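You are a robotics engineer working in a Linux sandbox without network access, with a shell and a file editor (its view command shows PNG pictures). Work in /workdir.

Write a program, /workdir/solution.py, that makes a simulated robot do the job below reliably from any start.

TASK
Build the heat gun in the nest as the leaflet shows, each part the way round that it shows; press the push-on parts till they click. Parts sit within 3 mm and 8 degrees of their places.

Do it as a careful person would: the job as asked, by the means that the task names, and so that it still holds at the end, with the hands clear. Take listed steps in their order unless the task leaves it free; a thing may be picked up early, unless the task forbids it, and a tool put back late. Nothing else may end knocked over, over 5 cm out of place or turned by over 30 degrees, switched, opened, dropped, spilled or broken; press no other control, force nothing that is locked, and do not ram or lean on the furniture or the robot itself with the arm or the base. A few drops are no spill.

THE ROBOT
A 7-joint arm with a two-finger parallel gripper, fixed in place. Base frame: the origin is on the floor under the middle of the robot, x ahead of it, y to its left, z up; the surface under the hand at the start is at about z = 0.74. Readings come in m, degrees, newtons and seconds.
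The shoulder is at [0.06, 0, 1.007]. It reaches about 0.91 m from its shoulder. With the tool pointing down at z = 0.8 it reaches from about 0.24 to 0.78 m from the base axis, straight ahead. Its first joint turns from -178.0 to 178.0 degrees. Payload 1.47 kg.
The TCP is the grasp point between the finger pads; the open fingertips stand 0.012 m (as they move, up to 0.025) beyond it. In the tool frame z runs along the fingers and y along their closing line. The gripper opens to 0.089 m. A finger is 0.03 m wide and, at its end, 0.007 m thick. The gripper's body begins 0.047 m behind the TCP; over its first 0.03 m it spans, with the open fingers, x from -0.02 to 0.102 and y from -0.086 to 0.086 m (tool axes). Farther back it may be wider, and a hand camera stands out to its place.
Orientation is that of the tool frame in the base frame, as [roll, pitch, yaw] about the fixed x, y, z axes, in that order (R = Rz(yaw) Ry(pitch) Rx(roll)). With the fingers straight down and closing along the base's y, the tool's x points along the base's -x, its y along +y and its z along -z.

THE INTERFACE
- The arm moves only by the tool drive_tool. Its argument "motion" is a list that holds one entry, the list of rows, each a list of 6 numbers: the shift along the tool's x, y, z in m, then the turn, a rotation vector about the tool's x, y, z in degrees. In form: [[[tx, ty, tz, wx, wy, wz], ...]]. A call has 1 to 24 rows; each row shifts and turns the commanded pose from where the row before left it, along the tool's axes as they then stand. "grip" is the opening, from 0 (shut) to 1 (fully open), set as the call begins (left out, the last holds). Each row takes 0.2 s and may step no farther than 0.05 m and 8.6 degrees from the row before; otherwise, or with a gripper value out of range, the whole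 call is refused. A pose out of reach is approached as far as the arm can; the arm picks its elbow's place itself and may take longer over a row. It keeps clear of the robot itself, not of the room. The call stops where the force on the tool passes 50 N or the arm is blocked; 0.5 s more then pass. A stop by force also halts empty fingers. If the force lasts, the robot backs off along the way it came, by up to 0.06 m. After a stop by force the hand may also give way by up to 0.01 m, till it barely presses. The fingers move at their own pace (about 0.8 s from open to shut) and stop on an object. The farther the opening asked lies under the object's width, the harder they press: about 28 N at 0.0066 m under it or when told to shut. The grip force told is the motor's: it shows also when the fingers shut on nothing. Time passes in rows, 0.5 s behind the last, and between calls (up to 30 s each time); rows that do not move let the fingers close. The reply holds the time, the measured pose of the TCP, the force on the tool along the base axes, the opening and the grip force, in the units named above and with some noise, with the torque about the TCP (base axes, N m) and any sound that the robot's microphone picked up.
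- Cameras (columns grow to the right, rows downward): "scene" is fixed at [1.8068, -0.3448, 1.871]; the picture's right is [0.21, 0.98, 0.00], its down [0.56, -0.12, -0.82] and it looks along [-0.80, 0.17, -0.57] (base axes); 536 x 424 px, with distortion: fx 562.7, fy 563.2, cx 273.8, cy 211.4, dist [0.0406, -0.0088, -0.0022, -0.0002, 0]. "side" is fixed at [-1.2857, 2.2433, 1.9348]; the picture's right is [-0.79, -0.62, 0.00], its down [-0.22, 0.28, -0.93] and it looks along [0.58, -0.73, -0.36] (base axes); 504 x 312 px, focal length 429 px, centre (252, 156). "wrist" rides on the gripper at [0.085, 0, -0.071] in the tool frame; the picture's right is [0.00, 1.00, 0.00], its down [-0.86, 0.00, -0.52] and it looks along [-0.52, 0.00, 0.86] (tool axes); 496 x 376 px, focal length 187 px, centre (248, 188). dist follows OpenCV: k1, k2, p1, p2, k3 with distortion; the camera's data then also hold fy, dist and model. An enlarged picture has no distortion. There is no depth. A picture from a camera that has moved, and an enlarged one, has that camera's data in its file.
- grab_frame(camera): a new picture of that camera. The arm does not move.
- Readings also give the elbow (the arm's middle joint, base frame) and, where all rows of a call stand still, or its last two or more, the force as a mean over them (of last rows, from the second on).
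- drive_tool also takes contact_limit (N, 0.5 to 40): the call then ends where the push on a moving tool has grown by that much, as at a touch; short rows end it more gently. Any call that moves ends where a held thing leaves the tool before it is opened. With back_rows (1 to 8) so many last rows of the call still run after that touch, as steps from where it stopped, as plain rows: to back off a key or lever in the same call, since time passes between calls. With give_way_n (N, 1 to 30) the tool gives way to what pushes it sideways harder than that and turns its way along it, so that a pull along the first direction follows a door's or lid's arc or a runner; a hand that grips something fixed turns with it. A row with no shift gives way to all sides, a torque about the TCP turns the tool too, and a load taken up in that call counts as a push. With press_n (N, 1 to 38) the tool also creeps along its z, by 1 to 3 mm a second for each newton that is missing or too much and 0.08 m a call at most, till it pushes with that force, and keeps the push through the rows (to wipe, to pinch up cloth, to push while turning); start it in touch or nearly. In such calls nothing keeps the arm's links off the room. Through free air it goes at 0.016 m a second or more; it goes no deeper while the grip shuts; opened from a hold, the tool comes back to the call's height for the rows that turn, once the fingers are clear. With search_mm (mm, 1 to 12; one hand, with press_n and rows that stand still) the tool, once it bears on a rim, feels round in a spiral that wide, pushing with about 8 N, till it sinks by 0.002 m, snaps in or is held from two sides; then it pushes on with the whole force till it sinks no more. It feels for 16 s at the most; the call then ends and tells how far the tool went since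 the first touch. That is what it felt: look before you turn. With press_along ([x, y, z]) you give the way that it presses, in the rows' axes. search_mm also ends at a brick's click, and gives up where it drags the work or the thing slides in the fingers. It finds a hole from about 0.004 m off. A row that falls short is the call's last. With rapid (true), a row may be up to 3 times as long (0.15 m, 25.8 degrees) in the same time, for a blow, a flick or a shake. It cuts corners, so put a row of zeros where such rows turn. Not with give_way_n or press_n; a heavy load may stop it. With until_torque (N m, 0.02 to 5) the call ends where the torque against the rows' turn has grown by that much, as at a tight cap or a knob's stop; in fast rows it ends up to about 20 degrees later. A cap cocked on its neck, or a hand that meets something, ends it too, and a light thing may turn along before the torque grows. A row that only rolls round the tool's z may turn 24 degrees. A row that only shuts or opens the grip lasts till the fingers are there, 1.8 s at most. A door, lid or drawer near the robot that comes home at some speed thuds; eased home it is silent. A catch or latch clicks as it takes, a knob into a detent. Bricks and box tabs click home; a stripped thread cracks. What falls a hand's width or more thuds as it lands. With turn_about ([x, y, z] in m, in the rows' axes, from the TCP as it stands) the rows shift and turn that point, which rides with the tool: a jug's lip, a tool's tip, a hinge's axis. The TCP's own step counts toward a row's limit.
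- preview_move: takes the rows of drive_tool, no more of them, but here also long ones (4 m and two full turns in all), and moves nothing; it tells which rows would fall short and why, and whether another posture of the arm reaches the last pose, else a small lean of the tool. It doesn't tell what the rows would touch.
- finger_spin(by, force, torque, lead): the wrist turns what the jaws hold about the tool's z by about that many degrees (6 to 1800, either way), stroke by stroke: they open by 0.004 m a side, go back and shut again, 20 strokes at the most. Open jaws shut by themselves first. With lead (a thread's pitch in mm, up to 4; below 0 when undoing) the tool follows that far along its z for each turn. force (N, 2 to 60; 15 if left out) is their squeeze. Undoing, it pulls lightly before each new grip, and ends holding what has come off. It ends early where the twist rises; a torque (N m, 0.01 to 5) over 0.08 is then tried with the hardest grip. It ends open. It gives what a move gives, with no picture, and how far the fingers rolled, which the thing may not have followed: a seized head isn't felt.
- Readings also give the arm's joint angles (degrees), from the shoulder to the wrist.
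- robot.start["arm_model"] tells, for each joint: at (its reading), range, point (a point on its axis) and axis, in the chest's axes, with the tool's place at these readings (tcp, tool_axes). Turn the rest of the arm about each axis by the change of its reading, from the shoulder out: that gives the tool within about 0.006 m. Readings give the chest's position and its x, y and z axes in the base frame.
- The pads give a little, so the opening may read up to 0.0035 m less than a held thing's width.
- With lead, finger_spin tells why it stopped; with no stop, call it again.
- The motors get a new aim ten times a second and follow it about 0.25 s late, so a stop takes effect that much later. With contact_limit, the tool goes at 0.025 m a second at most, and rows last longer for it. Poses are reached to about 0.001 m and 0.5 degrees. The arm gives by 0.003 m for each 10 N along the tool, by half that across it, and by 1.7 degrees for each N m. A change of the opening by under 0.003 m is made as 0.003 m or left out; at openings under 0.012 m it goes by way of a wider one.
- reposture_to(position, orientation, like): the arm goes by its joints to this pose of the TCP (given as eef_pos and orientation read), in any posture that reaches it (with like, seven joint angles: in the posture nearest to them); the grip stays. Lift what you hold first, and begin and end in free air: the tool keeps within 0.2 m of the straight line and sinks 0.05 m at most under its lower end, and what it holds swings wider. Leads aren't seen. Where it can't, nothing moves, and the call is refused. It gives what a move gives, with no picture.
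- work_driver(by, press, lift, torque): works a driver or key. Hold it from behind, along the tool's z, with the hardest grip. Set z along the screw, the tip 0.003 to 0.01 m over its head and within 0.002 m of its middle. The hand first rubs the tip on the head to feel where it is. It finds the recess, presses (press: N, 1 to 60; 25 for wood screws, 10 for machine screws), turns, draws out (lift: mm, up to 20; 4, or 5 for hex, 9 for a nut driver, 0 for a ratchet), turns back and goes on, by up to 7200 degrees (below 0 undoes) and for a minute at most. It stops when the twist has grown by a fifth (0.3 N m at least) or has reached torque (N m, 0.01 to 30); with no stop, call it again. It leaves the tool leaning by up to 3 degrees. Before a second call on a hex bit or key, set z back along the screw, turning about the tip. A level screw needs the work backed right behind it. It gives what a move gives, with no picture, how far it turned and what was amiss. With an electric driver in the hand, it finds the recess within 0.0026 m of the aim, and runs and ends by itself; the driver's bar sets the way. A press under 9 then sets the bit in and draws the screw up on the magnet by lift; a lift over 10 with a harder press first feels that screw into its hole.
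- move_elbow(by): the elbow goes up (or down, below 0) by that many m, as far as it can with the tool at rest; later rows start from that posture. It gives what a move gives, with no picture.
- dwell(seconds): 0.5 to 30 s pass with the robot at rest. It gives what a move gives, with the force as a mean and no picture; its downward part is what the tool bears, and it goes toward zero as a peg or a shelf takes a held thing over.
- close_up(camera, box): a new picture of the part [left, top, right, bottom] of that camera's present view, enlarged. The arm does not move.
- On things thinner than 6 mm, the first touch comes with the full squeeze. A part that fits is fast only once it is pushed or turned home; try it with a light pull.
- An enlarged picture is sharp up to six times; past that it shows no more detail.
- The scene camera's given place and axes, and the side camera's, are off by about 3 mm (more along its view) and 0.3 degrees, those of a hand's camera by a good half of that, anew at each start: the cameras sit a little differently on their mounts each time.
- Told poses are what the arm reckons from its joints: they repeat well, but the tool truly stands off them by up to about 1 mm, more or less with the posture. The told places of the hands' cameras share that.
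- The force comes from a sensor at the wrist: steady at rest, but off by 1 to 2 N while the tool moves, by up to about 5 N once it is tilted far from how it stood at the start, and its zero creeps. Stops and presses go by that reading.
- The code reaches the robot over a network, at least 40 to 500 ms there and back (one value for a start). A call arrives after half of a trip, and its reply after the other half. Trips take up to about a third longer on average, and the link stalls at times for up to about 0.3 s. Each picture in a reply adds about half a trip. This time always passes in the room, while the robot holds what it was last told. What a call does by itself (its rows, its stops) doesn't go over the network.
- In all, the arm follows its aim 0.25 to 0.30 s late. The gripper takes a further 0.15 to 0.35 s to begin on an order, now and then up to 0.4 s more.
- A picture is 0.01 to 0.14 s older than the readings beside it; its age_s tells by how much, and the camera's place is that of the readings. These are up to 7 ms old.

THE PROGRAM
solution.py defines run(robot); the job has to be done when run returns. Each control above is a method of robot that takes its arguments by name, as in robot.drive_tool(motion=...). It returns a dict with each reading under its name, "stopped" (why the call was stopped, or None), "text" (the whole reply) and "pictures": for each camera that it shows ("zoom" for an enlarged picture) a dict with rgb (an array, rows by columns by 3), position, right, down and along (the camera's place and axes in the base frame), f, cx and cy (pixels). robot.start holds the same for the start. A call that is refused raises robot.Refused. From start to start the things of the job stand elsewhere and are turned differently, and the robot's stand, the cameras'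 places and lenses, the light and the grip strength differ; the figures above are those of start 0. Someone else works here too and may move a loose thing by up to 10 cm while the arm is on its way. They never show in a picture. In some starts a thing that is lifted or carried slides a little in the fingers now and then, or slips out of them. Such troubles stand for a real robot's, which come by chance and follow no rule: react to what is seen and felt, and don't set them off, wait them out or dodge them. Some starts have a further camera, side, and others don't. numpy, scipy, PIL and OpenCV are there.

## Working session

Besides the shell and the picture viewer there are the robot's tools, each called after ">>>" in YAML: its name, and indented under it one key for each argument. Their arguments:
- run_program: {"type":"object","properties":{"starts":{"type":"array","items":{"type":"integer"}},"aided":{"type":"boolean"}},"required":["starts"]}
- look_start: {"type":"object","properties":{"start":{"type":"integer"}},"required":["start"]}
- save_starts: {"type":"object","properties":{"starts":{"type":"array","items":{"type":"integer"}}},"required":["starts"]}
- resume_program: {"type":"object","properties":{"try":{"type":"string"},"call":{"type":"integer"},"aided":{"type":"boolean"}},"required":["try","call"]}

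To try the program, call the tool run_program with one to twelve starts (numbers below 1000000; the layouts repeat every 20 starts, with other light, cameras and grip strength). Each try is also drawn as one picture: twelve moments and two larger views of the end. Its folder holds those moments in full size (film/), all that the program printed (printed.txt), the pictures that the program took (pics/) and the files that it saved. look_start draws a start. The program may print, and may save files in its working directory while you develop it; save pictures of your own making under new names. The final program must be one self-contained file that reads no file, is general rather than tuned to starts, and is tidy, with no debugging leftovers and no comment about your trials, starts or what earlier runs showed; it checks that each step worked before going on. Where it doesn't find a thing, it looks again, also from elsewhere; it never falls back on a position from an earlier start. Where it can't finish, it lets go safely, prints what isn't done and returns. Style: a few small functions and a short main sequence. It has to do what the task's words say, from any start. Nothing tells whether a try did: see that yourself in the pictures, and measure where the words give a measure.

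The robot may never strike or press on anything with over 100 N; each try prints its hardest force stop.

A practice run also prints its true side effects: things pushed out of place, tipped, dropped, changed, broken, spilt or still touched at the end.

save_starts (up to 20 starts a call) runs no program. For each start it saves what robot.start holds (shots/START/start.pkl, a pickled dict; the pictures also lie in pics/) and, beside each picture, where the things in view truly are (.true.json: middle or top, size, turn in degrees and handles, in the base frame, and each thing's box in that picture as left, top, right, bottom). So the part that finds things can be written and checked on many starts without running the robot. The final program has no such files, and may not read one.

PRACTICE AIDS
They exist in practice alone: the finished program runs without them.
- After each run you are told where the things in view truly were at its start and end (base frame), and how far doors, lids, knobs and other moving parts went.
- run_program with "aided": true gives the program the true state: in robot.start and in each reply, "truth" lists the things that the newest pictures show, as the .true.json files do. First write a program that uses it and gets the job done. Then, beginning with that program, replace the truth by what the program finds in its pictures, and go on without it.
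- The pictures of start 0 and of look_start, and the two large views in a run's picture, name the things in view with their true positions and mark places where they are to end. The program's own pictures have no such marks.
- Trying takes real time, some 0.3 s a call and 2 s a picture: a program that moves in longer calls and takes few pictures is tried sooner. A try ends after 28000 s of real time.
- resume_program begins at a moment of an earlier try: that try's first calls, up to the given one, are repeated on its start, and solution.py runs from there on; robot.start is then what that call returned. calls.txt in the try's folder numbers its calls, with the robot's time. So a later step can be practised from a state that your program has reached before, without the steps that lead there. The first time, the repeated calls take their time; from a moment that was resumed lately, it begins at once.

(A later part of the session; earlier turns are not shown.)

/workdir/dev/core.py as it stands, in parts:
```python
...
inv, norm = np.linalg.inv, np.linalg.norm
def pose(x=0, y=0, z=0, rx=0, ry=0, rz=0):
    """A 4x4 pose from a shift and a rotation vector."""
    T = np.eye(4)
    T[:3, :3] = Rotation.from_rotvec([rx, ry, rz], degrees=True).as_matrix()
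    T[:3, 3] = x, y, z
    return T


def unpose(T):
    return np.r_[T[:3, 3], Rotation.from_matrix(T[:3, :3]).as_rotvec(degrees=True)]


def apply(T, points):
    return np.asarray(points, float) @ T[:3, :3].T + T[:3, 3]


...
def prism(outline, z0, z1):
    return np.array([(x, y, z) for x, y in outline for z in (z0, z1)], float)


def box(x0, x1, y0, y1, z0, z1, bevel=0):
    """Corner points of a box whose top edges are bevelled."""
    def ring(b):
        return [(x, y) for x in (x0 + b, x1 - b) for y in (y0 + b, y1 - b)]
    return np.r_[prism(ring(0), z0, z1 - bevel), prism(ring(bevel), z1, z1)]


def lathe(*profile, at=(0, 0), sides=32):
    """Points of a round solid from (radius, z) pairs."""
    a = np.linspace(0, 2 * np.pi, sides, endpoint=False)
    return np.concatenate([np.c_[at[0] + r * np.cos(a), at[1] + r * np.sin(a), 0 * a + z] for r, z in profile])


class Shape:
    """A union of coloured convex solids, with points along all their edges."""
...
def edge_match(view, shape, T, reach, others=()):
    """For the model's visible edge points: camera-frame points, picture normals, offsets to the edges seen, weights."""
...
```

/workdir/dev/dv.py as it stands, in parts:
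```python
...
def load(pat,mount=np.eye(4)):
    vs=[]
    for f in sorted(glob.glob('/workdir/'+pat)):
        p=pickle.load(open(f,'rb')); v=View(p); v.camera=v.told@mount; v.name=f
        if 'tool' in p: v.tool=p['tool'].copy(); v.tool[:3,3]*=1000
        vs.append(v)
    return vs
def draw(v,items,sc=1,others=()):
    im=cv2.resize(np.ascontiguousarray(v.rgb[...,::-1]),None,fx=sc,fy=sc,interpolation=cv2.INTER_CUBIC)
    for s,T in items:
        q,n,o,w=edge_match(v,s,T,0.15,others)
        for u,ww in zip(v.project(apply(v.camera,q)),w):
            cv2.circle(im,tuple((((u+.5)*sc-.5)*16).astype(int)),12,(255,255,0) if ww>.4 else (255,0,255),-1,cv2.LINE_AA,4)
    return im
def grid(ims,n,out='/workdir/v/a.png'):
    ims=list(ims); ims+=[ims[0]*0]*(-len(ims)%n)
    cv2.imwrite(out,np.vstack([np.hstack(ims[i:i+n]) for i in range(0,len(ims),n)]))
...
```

View /workdir/v/a.png

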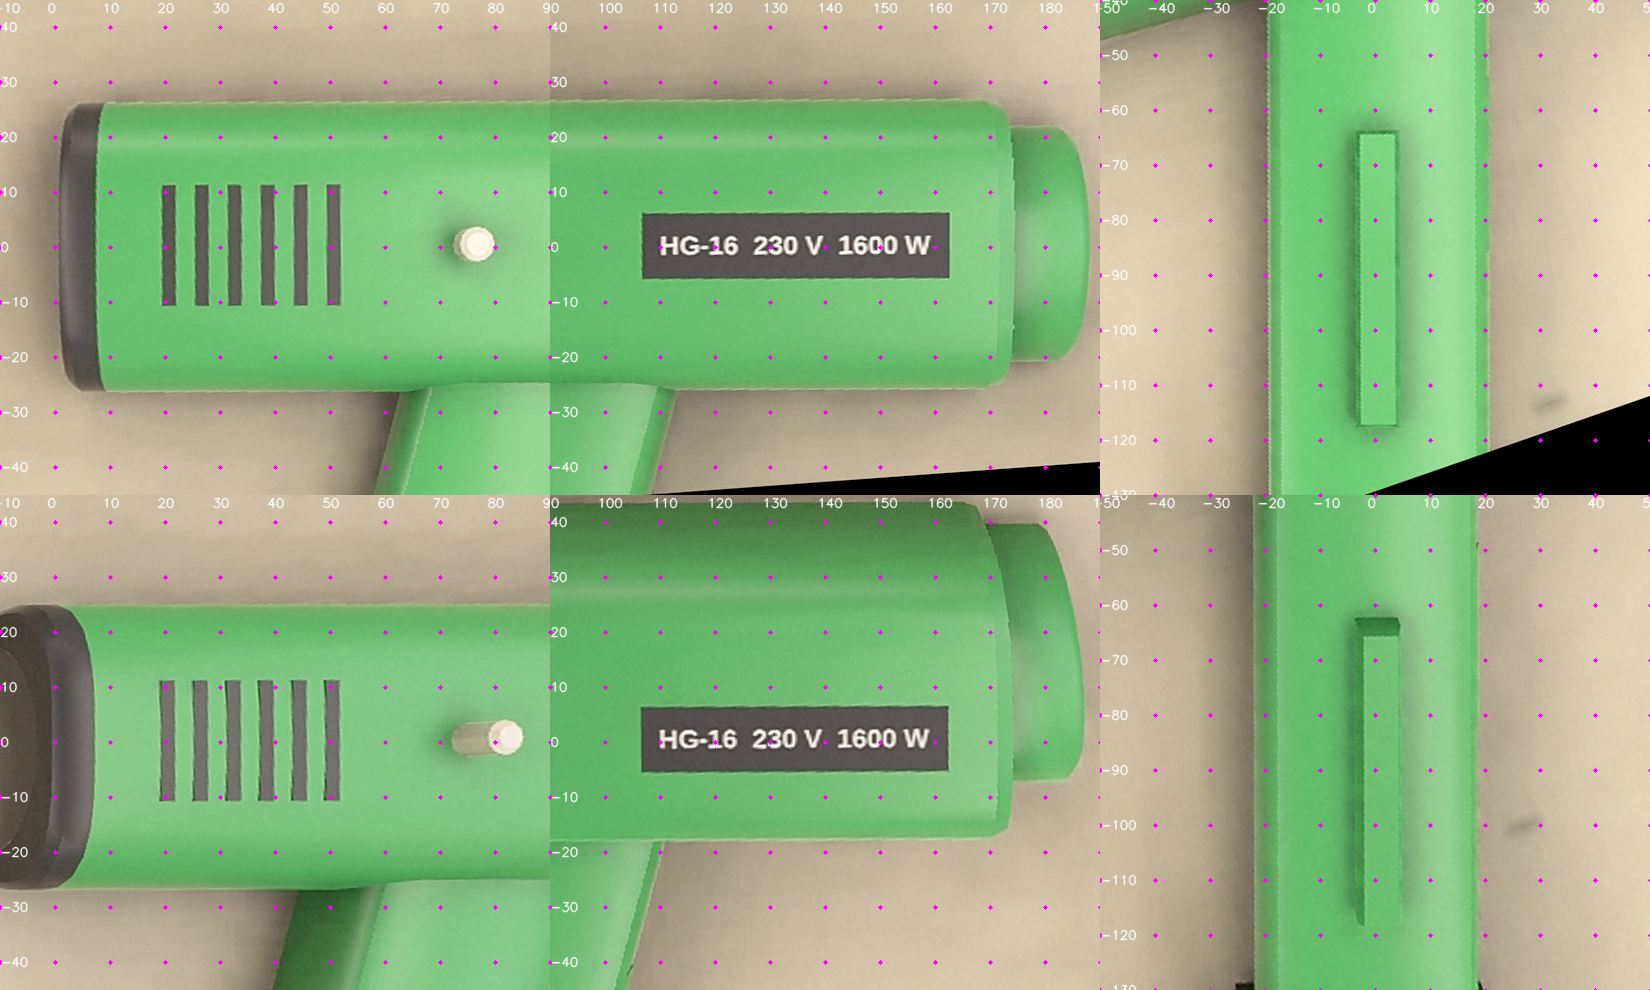

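View /workdir/v/b.png

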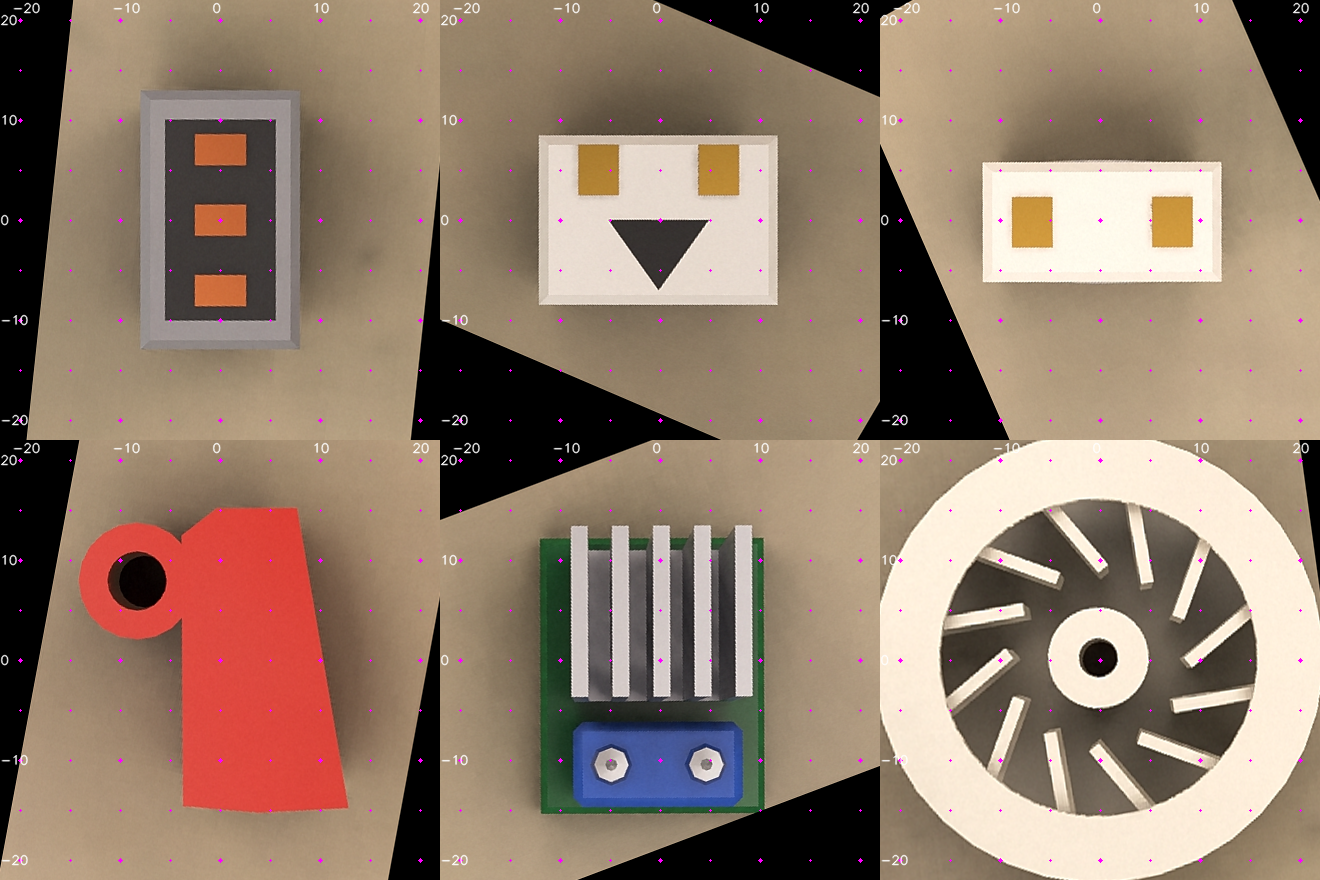

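```bash
cd /workdir/dev; cat > pf.py <<'E'
"""parametric model fit: build(P)->Shape"""
from dv import *
from scipy.spatial import cKDTree
M15=pose(-.1,.22,2.43,.14,-.05,.04)
def pfit(build,P,T,views,free=(1,1,0,0,0,1),reaches=(1.5,1,.7,.5,.35,.25,.2,.15),others=(),shift=0.3):
    P=dict(P); keys=list(P); K=len(keys); nv=len(views); cams=[v.camera.copy() for v in views]
    sig=np.r_[np.array(free)*5+1e-5,[3]*K,[shift+1e-5]*(3*nv)]; moved=np.zeros(len(sig))
    for reach in reaches:
        s=build(P); E=s.edges; tree=cKDTree(E[:,0]); D=[]
        def feat(E): 
            t=E[:,1]; return np.c_[E[:,0],5*(t[:,:,None]*t[:,None,:]).reshape(-1,9),5*(E[:,2]+E[:,3])]
        F=feat(E)
        for k in keys:
            E2=build({**P,k:P[k]+0.03}).edges; _,j=cKDTree(feat(E2)).query(F); d=E2[j,0]-E[:,0]
            d-=(d*E2[j,1]).sum(1)[:,None]*E2[j,1]; d/=0.03; d[norm(d,axis=1)>4]=0; D.append(d)
        D=np.array(D).reshape(K,-1,3) if K else np.zeros((0,len(E),3))
        H=np.diag(sig**-2); b=-moved*sig**-2; sc=[]
        for i,v in enumerate(views):
            q,n,o,w=edge_match(v,s,T,reach,others); C=v.camera[:3,:3]
            if not len(q): continue
            g=np.c_[n,-(n*q[:,:2]).sum(1)/q[:,2]]@C.T; X=apply(v.camera,q); _,j=tree.query(apply(inv(T),X))
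            J=np.zeros((len(q),len(sig))); J[:,:6]=np.c_[g,np.radians(np.cross(X-T[:3,3],g))]
            J[:,6:6+K]=np.einsum('kni,ni->nk',D[:,j],g@T[:3,:3]); J[:,6+K+3*i:9+K+3*i]=-g
            Jw=J.T*w/(.3+reach)**2; H+=Jw@J; b+=Jw@(o*q[:,2]/v.f); sc.append(w.mean())
        d=np.linalg.solve(H,b); moved+=d
        T=pose(*(T[:3,3]+d[:3]),*d[3:6])@pose(0,0,0,*unpose(T)[3:])
        for i,k in enumerate(keys): P[k]+=d[6+i]
        for i,v in enumerate(views): v.camera=pose(*d[6+K+3*i:9+K+3*i])@v.camera
    print(unpose(T),round(np.mean(sc),2),' '.join(f'{k}={v:.2f}' for k,v in P.items()))
    return build(P),T
class A(dict):
    __getattr__=dict.__getitem__
def S(f,**k): return lambda P: Shape(*[('',p) for p in f(A(P))],**k)
def crop(v,s,T,size=300):
    im=draw(v,[(s,T)]); return cv2.resize(im[:,60:436],(size,size),interpolation=cv2.INTER_AREA)
E
cat > t3.py <<'E'
from pf import *
ims=[]
def go(pat,f,P,T,show=(0,2),**k):
    vs=load(pat,M15); print(pat,end=' '); s,T=pfit(S(f),P,T,vs,**k); ims.extend(crop(vs[i],s,T,376) for i in show); return s,T
go('ph15/fan_wheel_?.pkl',lambda p:[lathe((p.r,0),(p.r,p.a)),lathe((p.r,p.b),(p.r,p.h)),lathe((p.ri,1),(p.ri,p.h+.05)),lathe((5,1),(5,p.h+.1)),lathe((p.rh,1),(p.rh,p.h+.15))],dict(r=22,a=1.5,b=14.5,h=16,ri=15.5,rh=2),pose(611,81.2,740),free=(1,1,0,0,0,0),show=(0,))
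go('ph15/fan_motor_?.pkl',lambda p:[lathe((p.r,0),(p.r,p.c)),lathe((p.r,p.c),(p.r,p.h-p.b),(p.r-p.b,p.h)),lathe((p.rb,p.h),(p.rb,p.hb-.6),(p.rb-.6,p.hb)),lathe((p.rs,38),(p.rs,p.hs-1),(p.rs-.7,p.hs),sides=16)],dict(r=14,c=5,h=38,b=1,rb=4.5,hb=40.5,rs=1.6,hs=55),pose(343,-266.8,740),free=(1,1,0,0,0,0),show=(0,))
go('ph15/trigger_?.pkl',lambda p:[prism([(p.a,p.b),(p.c,p.d),(p.e,p.d),(p.f,p.g),(12.5,p.k),(p.a,p.g)],0,p.h),lathe((p.r,0),(p.r,p.h)),lathe((p.ri,1),(p.ri,p.h+.05))],dict(a=4.6,b=4.5,c=8.2,d=7.2,e=16,f=21.2,g=-22.6,k=-23.1,h=23,r=5.7,ri=2.85),pose(421,517.2,740,rz=-115)@pose(-8.3,8),show=(0,))
go('ph15/speed_board_?.pkl',lambda p:[box(-13,13,-16,16,0,p.t,.5),box(-p.a,p.a,p.b,p.c,2,p.hb,1)]+[box(i*p.s-p.w,i*p.s+p.w,p.d,p.e,2,p.h) for i in range(-2,3)],dict(t=3,a=9,b=-15,c=-6,hb=17,s=4.1,w=.8,d=-3.5,e=13.5,h=29),pose(475,605.2,740,rz=124),show=(0,))
go('ph15/grip_pad_?.pkl',lambda p:[box(-p.a,p.a,-p.b,p.b,0,p.h,p.c)],dict(a=11.5,b=32,h=10.5,c=1.5),pose(435,-367.8,740,rz=-111-15),show=(0,),reaches=(3,2,1.5,1,.7,.5,.3,.2,.15))
go('ph15/spot_nozzle_?.pkl',lambda p:[lathe((p.r,0),(p.r,p.a),(p.r2,p.b)),lathe((p.r2,p.b),(p.r3,p.h)),lathe((p.ri,-.05),(p.ri,1))],dict(r=19.5,a=19,r2=5.5,b=40,r3=5.5,h=54,ri=18),pose(651,-136.8,755,rz=109+180)@pose(ry=110)@pose(z=-27),free=(1,1,1,1,1,1),show=(1,2),reaches=(4,3,3,2,2,1.5,1,.7,.5,.3,.2,.15))
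go('ph15/heat_shield_?.pkl',lambda p:[lathe((p.r,0),(p.r,p.a),(p.r2,p.h)),lathe((p.ri,-.05),(p.ri,1)),lathe((p.rj,p.h-1),(p.rj,p.h+.05))],dict(r=28,a=16,r2=24,h=44,ri=24.8,rj=18),pose(542,-268.8,778,rz=-79)@pose(ry=90)@pose(z=-22),free=(1,1,1,1,1,1),show=(0,1))
go('ph15/heater_cartridge_?.pkl',lambda p:[lathe((p.r-.8,0),(p.r,.8),(p.r,p.a-.8),(p.r-.8,p.a)),lathe((p.r2,p.a),(p.r2,p.h))],dict(r=21.5,a=4,r2=17.5,h=128),pose(616,-305.8,772,rz=-79)@pose(ry=90)@pose(z=-64),free=(1,1,1,1,1,1),show=(0,),reaches=(4,3,2,1.5,1,.7,.5,.3,.2,.15))
go('ph15/vane_ring_?.pkl',lambda p:[lathe((p.r-1,-p.h),(p.r,1-p.h),(p.r,p.h-1),(p.r-1,p.h)),lathe((p.ri,-p.h-.05),(p.ri,p.h+.05)),lathe((p.rj,-p.h-.1),(p.rj,p.h+.1))],dict(r=25,h=4,ri=20,rj=10),pose(563,-377.8,774,rz=-79)@pose(ry=90),free=(1,1,1,1,1,1),show=(1,))
go('ph15/air_grille_?.pkl',lambda p:[lathe((p.r-1,-p.h),(p.r,1-p.h),(p.r,p.h-1),(p.r-1,p.h)),lathe((p.ri,-p.h-.05),(p.ri,p.h+.05))],dict(r=25,h=3,ri=20),pose(555,-334.8,774,rz=-79)@pose(ry=90),free=(1,1,1,1,1,1),show=(1,))
grid(ims,4)
E
python3 t3.py
```

```text
ph15/fan_wheel_?.pkl [610.77  81.54 740.    -0.     0.     0.  ] 0.83 r=22.55 a=1.88 b=15.91 h=15.83 ri=15.92 rh=1.90
ph15/fan_motor_?.pkl [ 343.05 -265.98  740.     -0.      0.      0.  ] 0.75 r=13.82 c=6.13 h=37.32 b=1.21 rb=4.46 hb=39.76 rs=1.57 hs=54.39
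ph15/trigger_?.pkl [ 431.48  521.33  740.     -0.     -0.   -115.07] 0.78 a=4.57 b=4.46 c=7.92 d=7.32 e=15.93 f=21.15 g=-22.57 k=-23.12 h=23.01 r=5.76 ri=2.90
ph15/speed_board_?.pkl [475.33 605.87 740.    -0.     0.   124.12] 0.74 t=4.04 a=8.94 b=-14.58 c=-5.47 hb=19.35 s=4.11 w=0.85 d=-3.06 e=14.04 h=28.40
ph15/grip_pad_?.pkl [ 435.29 -367.4   740.      0.     -0.   -126.06] 0.84 a=11.49 b=31.97 h=8.90 c=0.00
ph15/spot_nozzle_?.pkl [ 641.18 -119.1   760.71   61.66   90.11  -46.81] 0.15 r=21.70 a=14.51 r2=4.52 b=38.40 r3=4.41 h=48.64 ri=21.51
ph15/heat_shield_?.pkl [ 537.92 -246.71  777.87   61.01   74.12  -61.63] 0.78 r=28.71 a=17.40 r2=24.49 h=43.93 ri=26.21 rj=18.35
ph15/heater_cartridge_?.pkl [ 604.37 -242.76  771.91   63.63   71.14  -58.07] 0.67 r=22.12 a=2.94 r2=17.42 h=127.27
ph15/vane_ring_?.pkl [ 562.86 -377.27  774.06   61.45   73.9   -61.29] 0.68 r=25.11 h=3.97 ri=20.47 rj=10.29
ph15/air_grille_?.pkl [ 554.59 -334.03  773.75   61.26   73.58  -61.08] 0.69 r=25.11 h=2.95 ri=18.95
```

View /workdir/v/a.png

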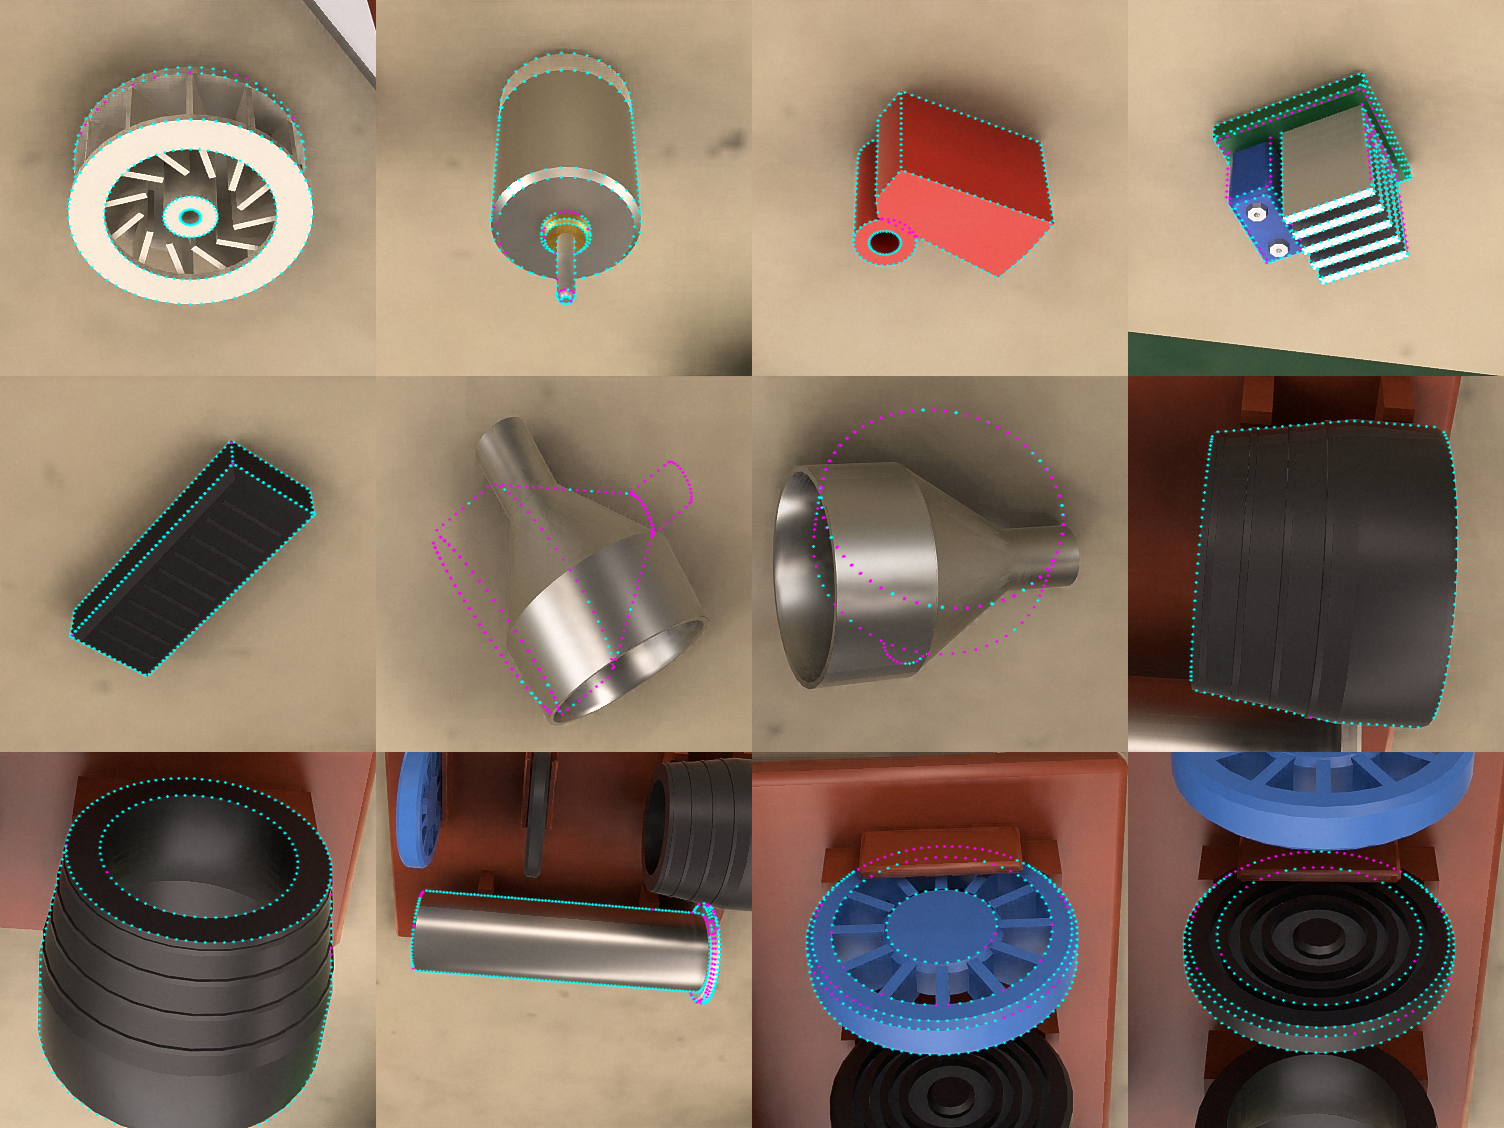

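```bash
cd /workdir/dev
cat > t4.py <<'E'
from pf import *
ims=[]
def go(pat,f,P,T,show=(0,2),step=1.5,**k):
    vs=load(pat,M15); print(pat,end=' '); s,T=pfit(S(f,step=step),P,T,vs,**k); ims.extend(crop(vs[i],s,T,376) for i in show); return s,T
best=[]
vs=load('ph15/spot_nozzle_?.pkl',M15)
nz=lambda p:[lathe((p.r,0),(p.r,p.a),(p.r2,p.b)),lathe((p.r2,p.b),(p.r3,p.h)),lathe((p.ri,-.05),(p.ri,1))]
P=dict(r=19.5,a=19,r2=5.5,b=40,r3=5.5,h=54,ri=18)
s=S(nz)(P)
for a in range(0,360,10):
    T,sc,_=fit(s,pose(651,-136.8,755,rz=a)@pose(ry=110)@pose(z=-27),vs,free=(1,1,1,1,1,1),reaches=(3,2,1,.5,.3)); best.append((sc,a,T))
sc,a,T=max(best,key=lambda b:b[0]); print(sc,a)
s,T=go('ph15/spot_nozzle_?.pkl',nz,P,T,free=(1,1,1,1,1,1),show=(2,)); print(T[:3,2],np.degrees(np.arccos(T[2,2])))
def cradle(p,x,half,U=np.eye(4)):
    post=np.array([(x+sx*9,y,z) for sx in (-1,1) for y,z in [(half,p.pz),(half,p.cz),(half+p.cw,p.tz),(half+p.pw,p.tz),(half+p.pw,p.pz)]])
    return [apply(U,b) for b in (post,post*[1,-1,1],box(x-9,x+9,-half,half,p.pz,p.sz))]
def nest(p):
    stop=np.array([(x,y,z) for y in (-p.sy,p.sy) for x,z in [(p.s0,p.pz),(p.s0,p.st),(p.s1-p.sw,p.st),(p.s1,p.sc),(p.s1,p.pz)]])
    return cradle(p,25,p.h)+cradle(p,p.x2,p.h)+cradle(p,p.fy,p.h2,pose(p.hx,0,rz=-105))+[stop,box(p.x0,p.x1,p.y0,p.y1,-53,p.pz,1.5),box(p.l0,p.l1,p.m0,p.m1,p.pz,p.pz+.1)]
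P=dict(pz=-43,cz=-14,cw=3.5,tz=-7,pw=12,sz=-29,h=29.5,x2=134.5,fy=158,h2=25.5,hx=96,sy=18,s0=-13,s1=-.5,st=-7,sc=-14,sw=3.5,x0=-22,x1=185,y0=-202,y1=55,l0=92,l1=165,m0=-160,m1=-145)
vs=load('ph15b/n?0_?.pkl',M15)+load('ph15/nest_?.pkl',M15)
s,T=pfit(S(nest,step=2.5),P,pose(528,170,793,rz=-90)@pose(-24.7,-12),vs,reaches=(4,4,3,3,2,2,1.5,1,1,.7,.5,.3,.2,.15))
ims+=[crop(vs[i],s,T,376) for i in (3,8,12,15,16,18,19)]
grid(ims,4)
E
python3 t4.py
```

```text
0.6610856082763793 20
ph15/spot_nozzle_?.pkl [ 626.85 -144.5   763.98  -19.13  109.15   12.02] 0.69 r=19.77 a=18.08 r2=6.31 b=39.31 r3=5.88 h=54.22 ri=18.72
[ 0.89  0.3  -0.35] 110.4860328460442
[515.05 194.45 793.    -0.     0.   -90.07] 0.71 pz=-41.05 cz=-13.78 cw=3.86 tz=-7.18 pw=11.87 sz=-28.85 h=29.56 x2=135.02 fy=159.11 h2=25.61 hx=92.18 sy=17.94 s0=-16.44 s1=-4.54 st=-7.36 sc=-13.18 sw=3.93 x0=-25.98 x1=179.59 y0=-189.72 y1=54.67 l0=90.05 l1=160.37 m0=-157.00 m1=-142.84
```

View /workdir/v/a.png

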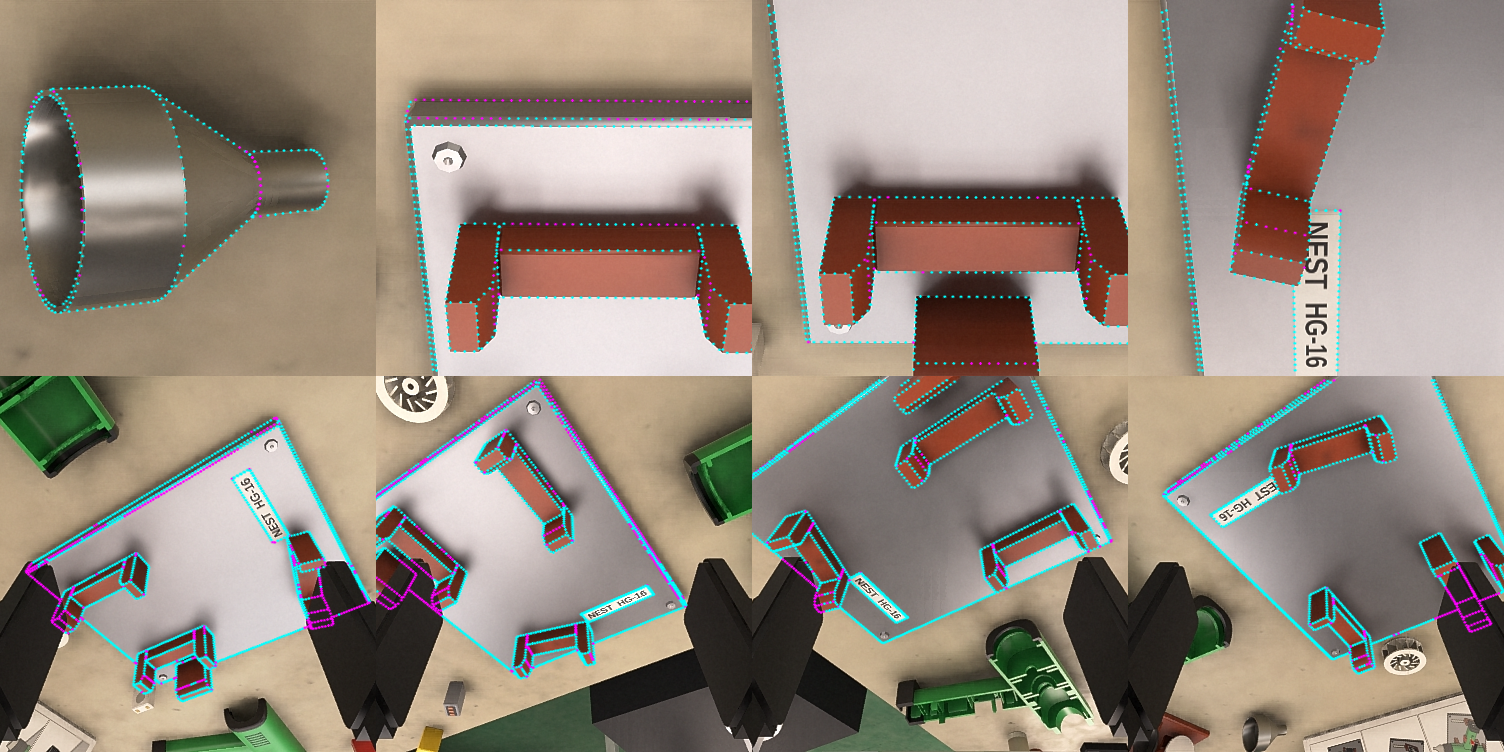

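```bash
cd /workdir/dev
cat > t5.py <<'E'
from pf import *
ims=[]
def go(pat,f,P,T,show=(0,2),step=1.5,**k):
    vs=sum([load(p,M15) for p in pat.split()],[]); print(pat,end=' '); s,T=pfit(S(f,step=step),P,T,vs,**k); ims.extend(crop(vs[i],s,T,376) for i in show); return s,T
def low(p):
    H=pose(p.hx,0,rz=-15); o=[]
    def both(*a): b=box(*a); return [b,b*[1,-1,1]]
    o+=both(0,174,26,29,-8,0)+both(171,189,p.n0,p.n1,-1,-.05)
    for i,r in enumerate([21,21,6,14.3,14.3,9,18.5,17.8]):
        o+=both(p[f'a{i}'] if i else 0,p[f'b{i}'],r+1,27,-4,-.05)
    h=[box(-21,-18,-149,-33,-8,-.05),box(18,21,-149,p.t0,-8,-.05),box(18,21,p.t1,-24,-8,-.05),box(-25,-18,p.f0,p.f1,-8,0),box(18,25,p.f0,p.f1,-8,0),lathe((p.pr,-14),(p.pr,p.ph-3),(1,p.ph),at=(p.px,p.py),sides=16)]
    def wall(x0,x1,y0,y1): return box(x0,x1,y0,y1,p.fl,p.wz,.7)
    for n,w,l in [('c',24,12),('s',16,26),('b',26,32),('k',26,12),('i',24,17)]:
        x,y=p[n+'x'],p[n+'y']; a=w/2+p.cl; b=l/2+p.cl
        h+=[wall(x-w/2,x+w/2,y+b,y+b+2)]+([wall(x-w/2,x+w/2,y-b-2,y-b)] if n!='i' else [])+[wall(x+a,x+a+2,y-l*.35,y+l*.35),wall(x-a-2,x-a,y-l*.35,y+l*.35)]
    return o+[apply(H,b) for b in h]
P=dict(hx=96,n0=17.8,n1=24.3,b0=3,a1=10,b1=13,a2=48.5,b2=51.5,a3=55.3,b3=58.3,a4=84,b4=87,a5=90.5,b5=93.5,a6=102.5,b6=111.5,a7=116.7,b7=120,t0=-86.3,t1=-53.5,f0=-168.4,f1=-148.5,pr=2.3,ph=8,px=9.6,py=-61.5,fl=-17,wz=-4,cl=.5,cx=0,cy=-43,sx=-8,sy=-68.7,bx=0,by=-105.6,kx=0,ky=-135.6,ix=0,iy=-157.4)
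s,T=go('ph15b/l?0_?.pkl ph15b/h?0_?.pkl',low,P,pose(370,-130.8,769,rz=-93)@pose(0,70,rz=0.2)@pose(-95,0.05),show=(17,22,26),reaches=(1,.7,.5,.4,.3,.2,.15,.15))
def half(w,h,r,n=5):
    a=np.linspace(0,np.pi/2,n+1); q=np.c_[w-r+r*np.cos(a),h-r+r*np.sin(a)]; q=np.r_[[[w,0]],q]; return np.r_[q,q*[-1,1]]
def up(p):
    H=pose(96,0,rz=-15)
    def bar(sec,x0,x1): return np.array([(x,y,z) for y,z in sec for x in (x0,x1)])
    Hx=H@pose(rz=-90)
    a=np.linspace(0,np.pi,17)
    return [bar(half(29,29,p.r),2,p.x1),bar(np.c_[np.cos(a),np.sin(a)]*p.nr,170,p.x2),apply(Hx,bar(half(21,p.hh,p.hr),20,150)),apply(H,box(-25,25,-168.4,-148.5,0,p.fh,p.fb)),
      apply(H,box(p.rx-p.rw,p.rx+p.rw,p.r0,p.r1,15,p.rh)),lathe((p.pr,28),(p.pr,p.ph-1),(p.pr-1,p.ph),at=(p.px,p.py),sides=16),box(p.l0,p.l1,-6,6,28,29.1)]+[box(p.v+6*i,p.v+6*i+p.vw,-11,11,28,29.1) for i in range(6)]
P=dict(r=16,x1=174,nr=24.3,x2=188,hh=21,hr=10,fh=29,fb=5,rx=0,rw=3.3,r0=-117,r1=-65,rh=24,pr=3,ph=37,px=75,py=0,l0=106.5,l1=162.5,v=19.3,vw=2.5)
s,T=go('ph15b/u?0_?.pkl ph15/upper_housing_half_?.pkl',up,P,pose(595,420.2,740,rz=86)@pose(-95,70.5),show=(3,8,15),step=2,reaches=(2,1.5,1,.7,.5,.4,.3,.2,.15,.15))
rack=lambda p:[box(p.a,p.b,p.c,p.d,0,p.h,1)]
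s,T=go('ph15/heater_cartridge_?.pkl ph15/vane_ring_?.pkl ph15/heat_shield_?.pkl ph15/lower_housing_half_4.pkl',rack,dict(a=-75,b=75,c=-63,d=63,h=5),pose(579,-314,740,rz=-79),show=(1,2),free=(0,)*6,reaches=(6,6,4,4,3,2,1,.5,.3))
for n,X in [('ring',(562.86,-377.27,774)),('grille',(554.59,-334.03,774)),('shield',(537.92,-246.71,778)),('heater',(604.37,-242.76,772))]: print(n,apply(inv(T),X))
grid(ims,4)
fs=load('ph15b/fing*_0.pkl',M15)
grid([cv2.resize(v.rgb[...,::-1],None,fx=1,fy=1)**.6*9 for v in fs[:4]],4,'/workdir/v/b.png')
E
python3 t5.py 2>&1 | tail -12
```

```text
[ WARN:0@59.169] global loadsave.cpp:1063 imwrite_ Unsupported depth image for selected encoder is fallbacked to CV_8U.
ph15b/l?0_?.pkl ph15b/h?0_?.pkl [444.51 -39.64 769.     0.     0.   -92.77] 0.6 hx=96.06 n0=17.81 n1=24.28 b0=3.14 a1=10.18 b1=13.09 a2=48.54 b2=51.40 a3=54.99 b3=58.09 a4=83.99 b4=87.11 a5=90.65 b5=93.62 a6=102.67 b6=111.69 a7=116.76 b7=120.05 t0=-86.50 t1=-53.53 f0=-168.84 f1=-148.87 pr=2.35 ph=7.05 px=9.46 py=-62.02 fl=-16.37 wz=-3.06 cl=0.67 cx=-0.04 cy=-43.08 sx=-8.01 sy=-69.04 bx=-0.06 by=-105.92 kx=-0.04 ky=-135.37 ix=-0.11 iy=-157.31
ph15b/u?0_?.pkl ph15/upper_housing_half_?.pkl [518.68 330.55 740.    -0.     0.    86.21] 0.74 r=21.43 x1=173.61 nr=23.50 x2=188.51 hh=22.58 hr=13.53 fh=29.14 fb=0.01 rx=0.05 rw=3.06 r0=-116.77 r1=-64.85 rh=23.43 pr=3.14 ph=37.02 px=75.22 py=0.09 l0=106.21 l1=162.03 v=19.22 vw=2.62
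ph15/heater_cartridge_?.pkl ph15/vane_ring_?.pkl ph15/heat_shield_?.pkl ph15/lower_housing_half_4.pkl [ 579. -314.  740.   -0.    0.  -79.] 0.51 a=-79.89 b=80.42 c=-66.32 d=63.49 h=4.56
ring [ 59.03 -27.92  34.  ]
grille [ 15.   -27.78  34.  ]
shield [-73.89 -27.49  38.  ]
heater [-65.09  38.5   32.  ]
```

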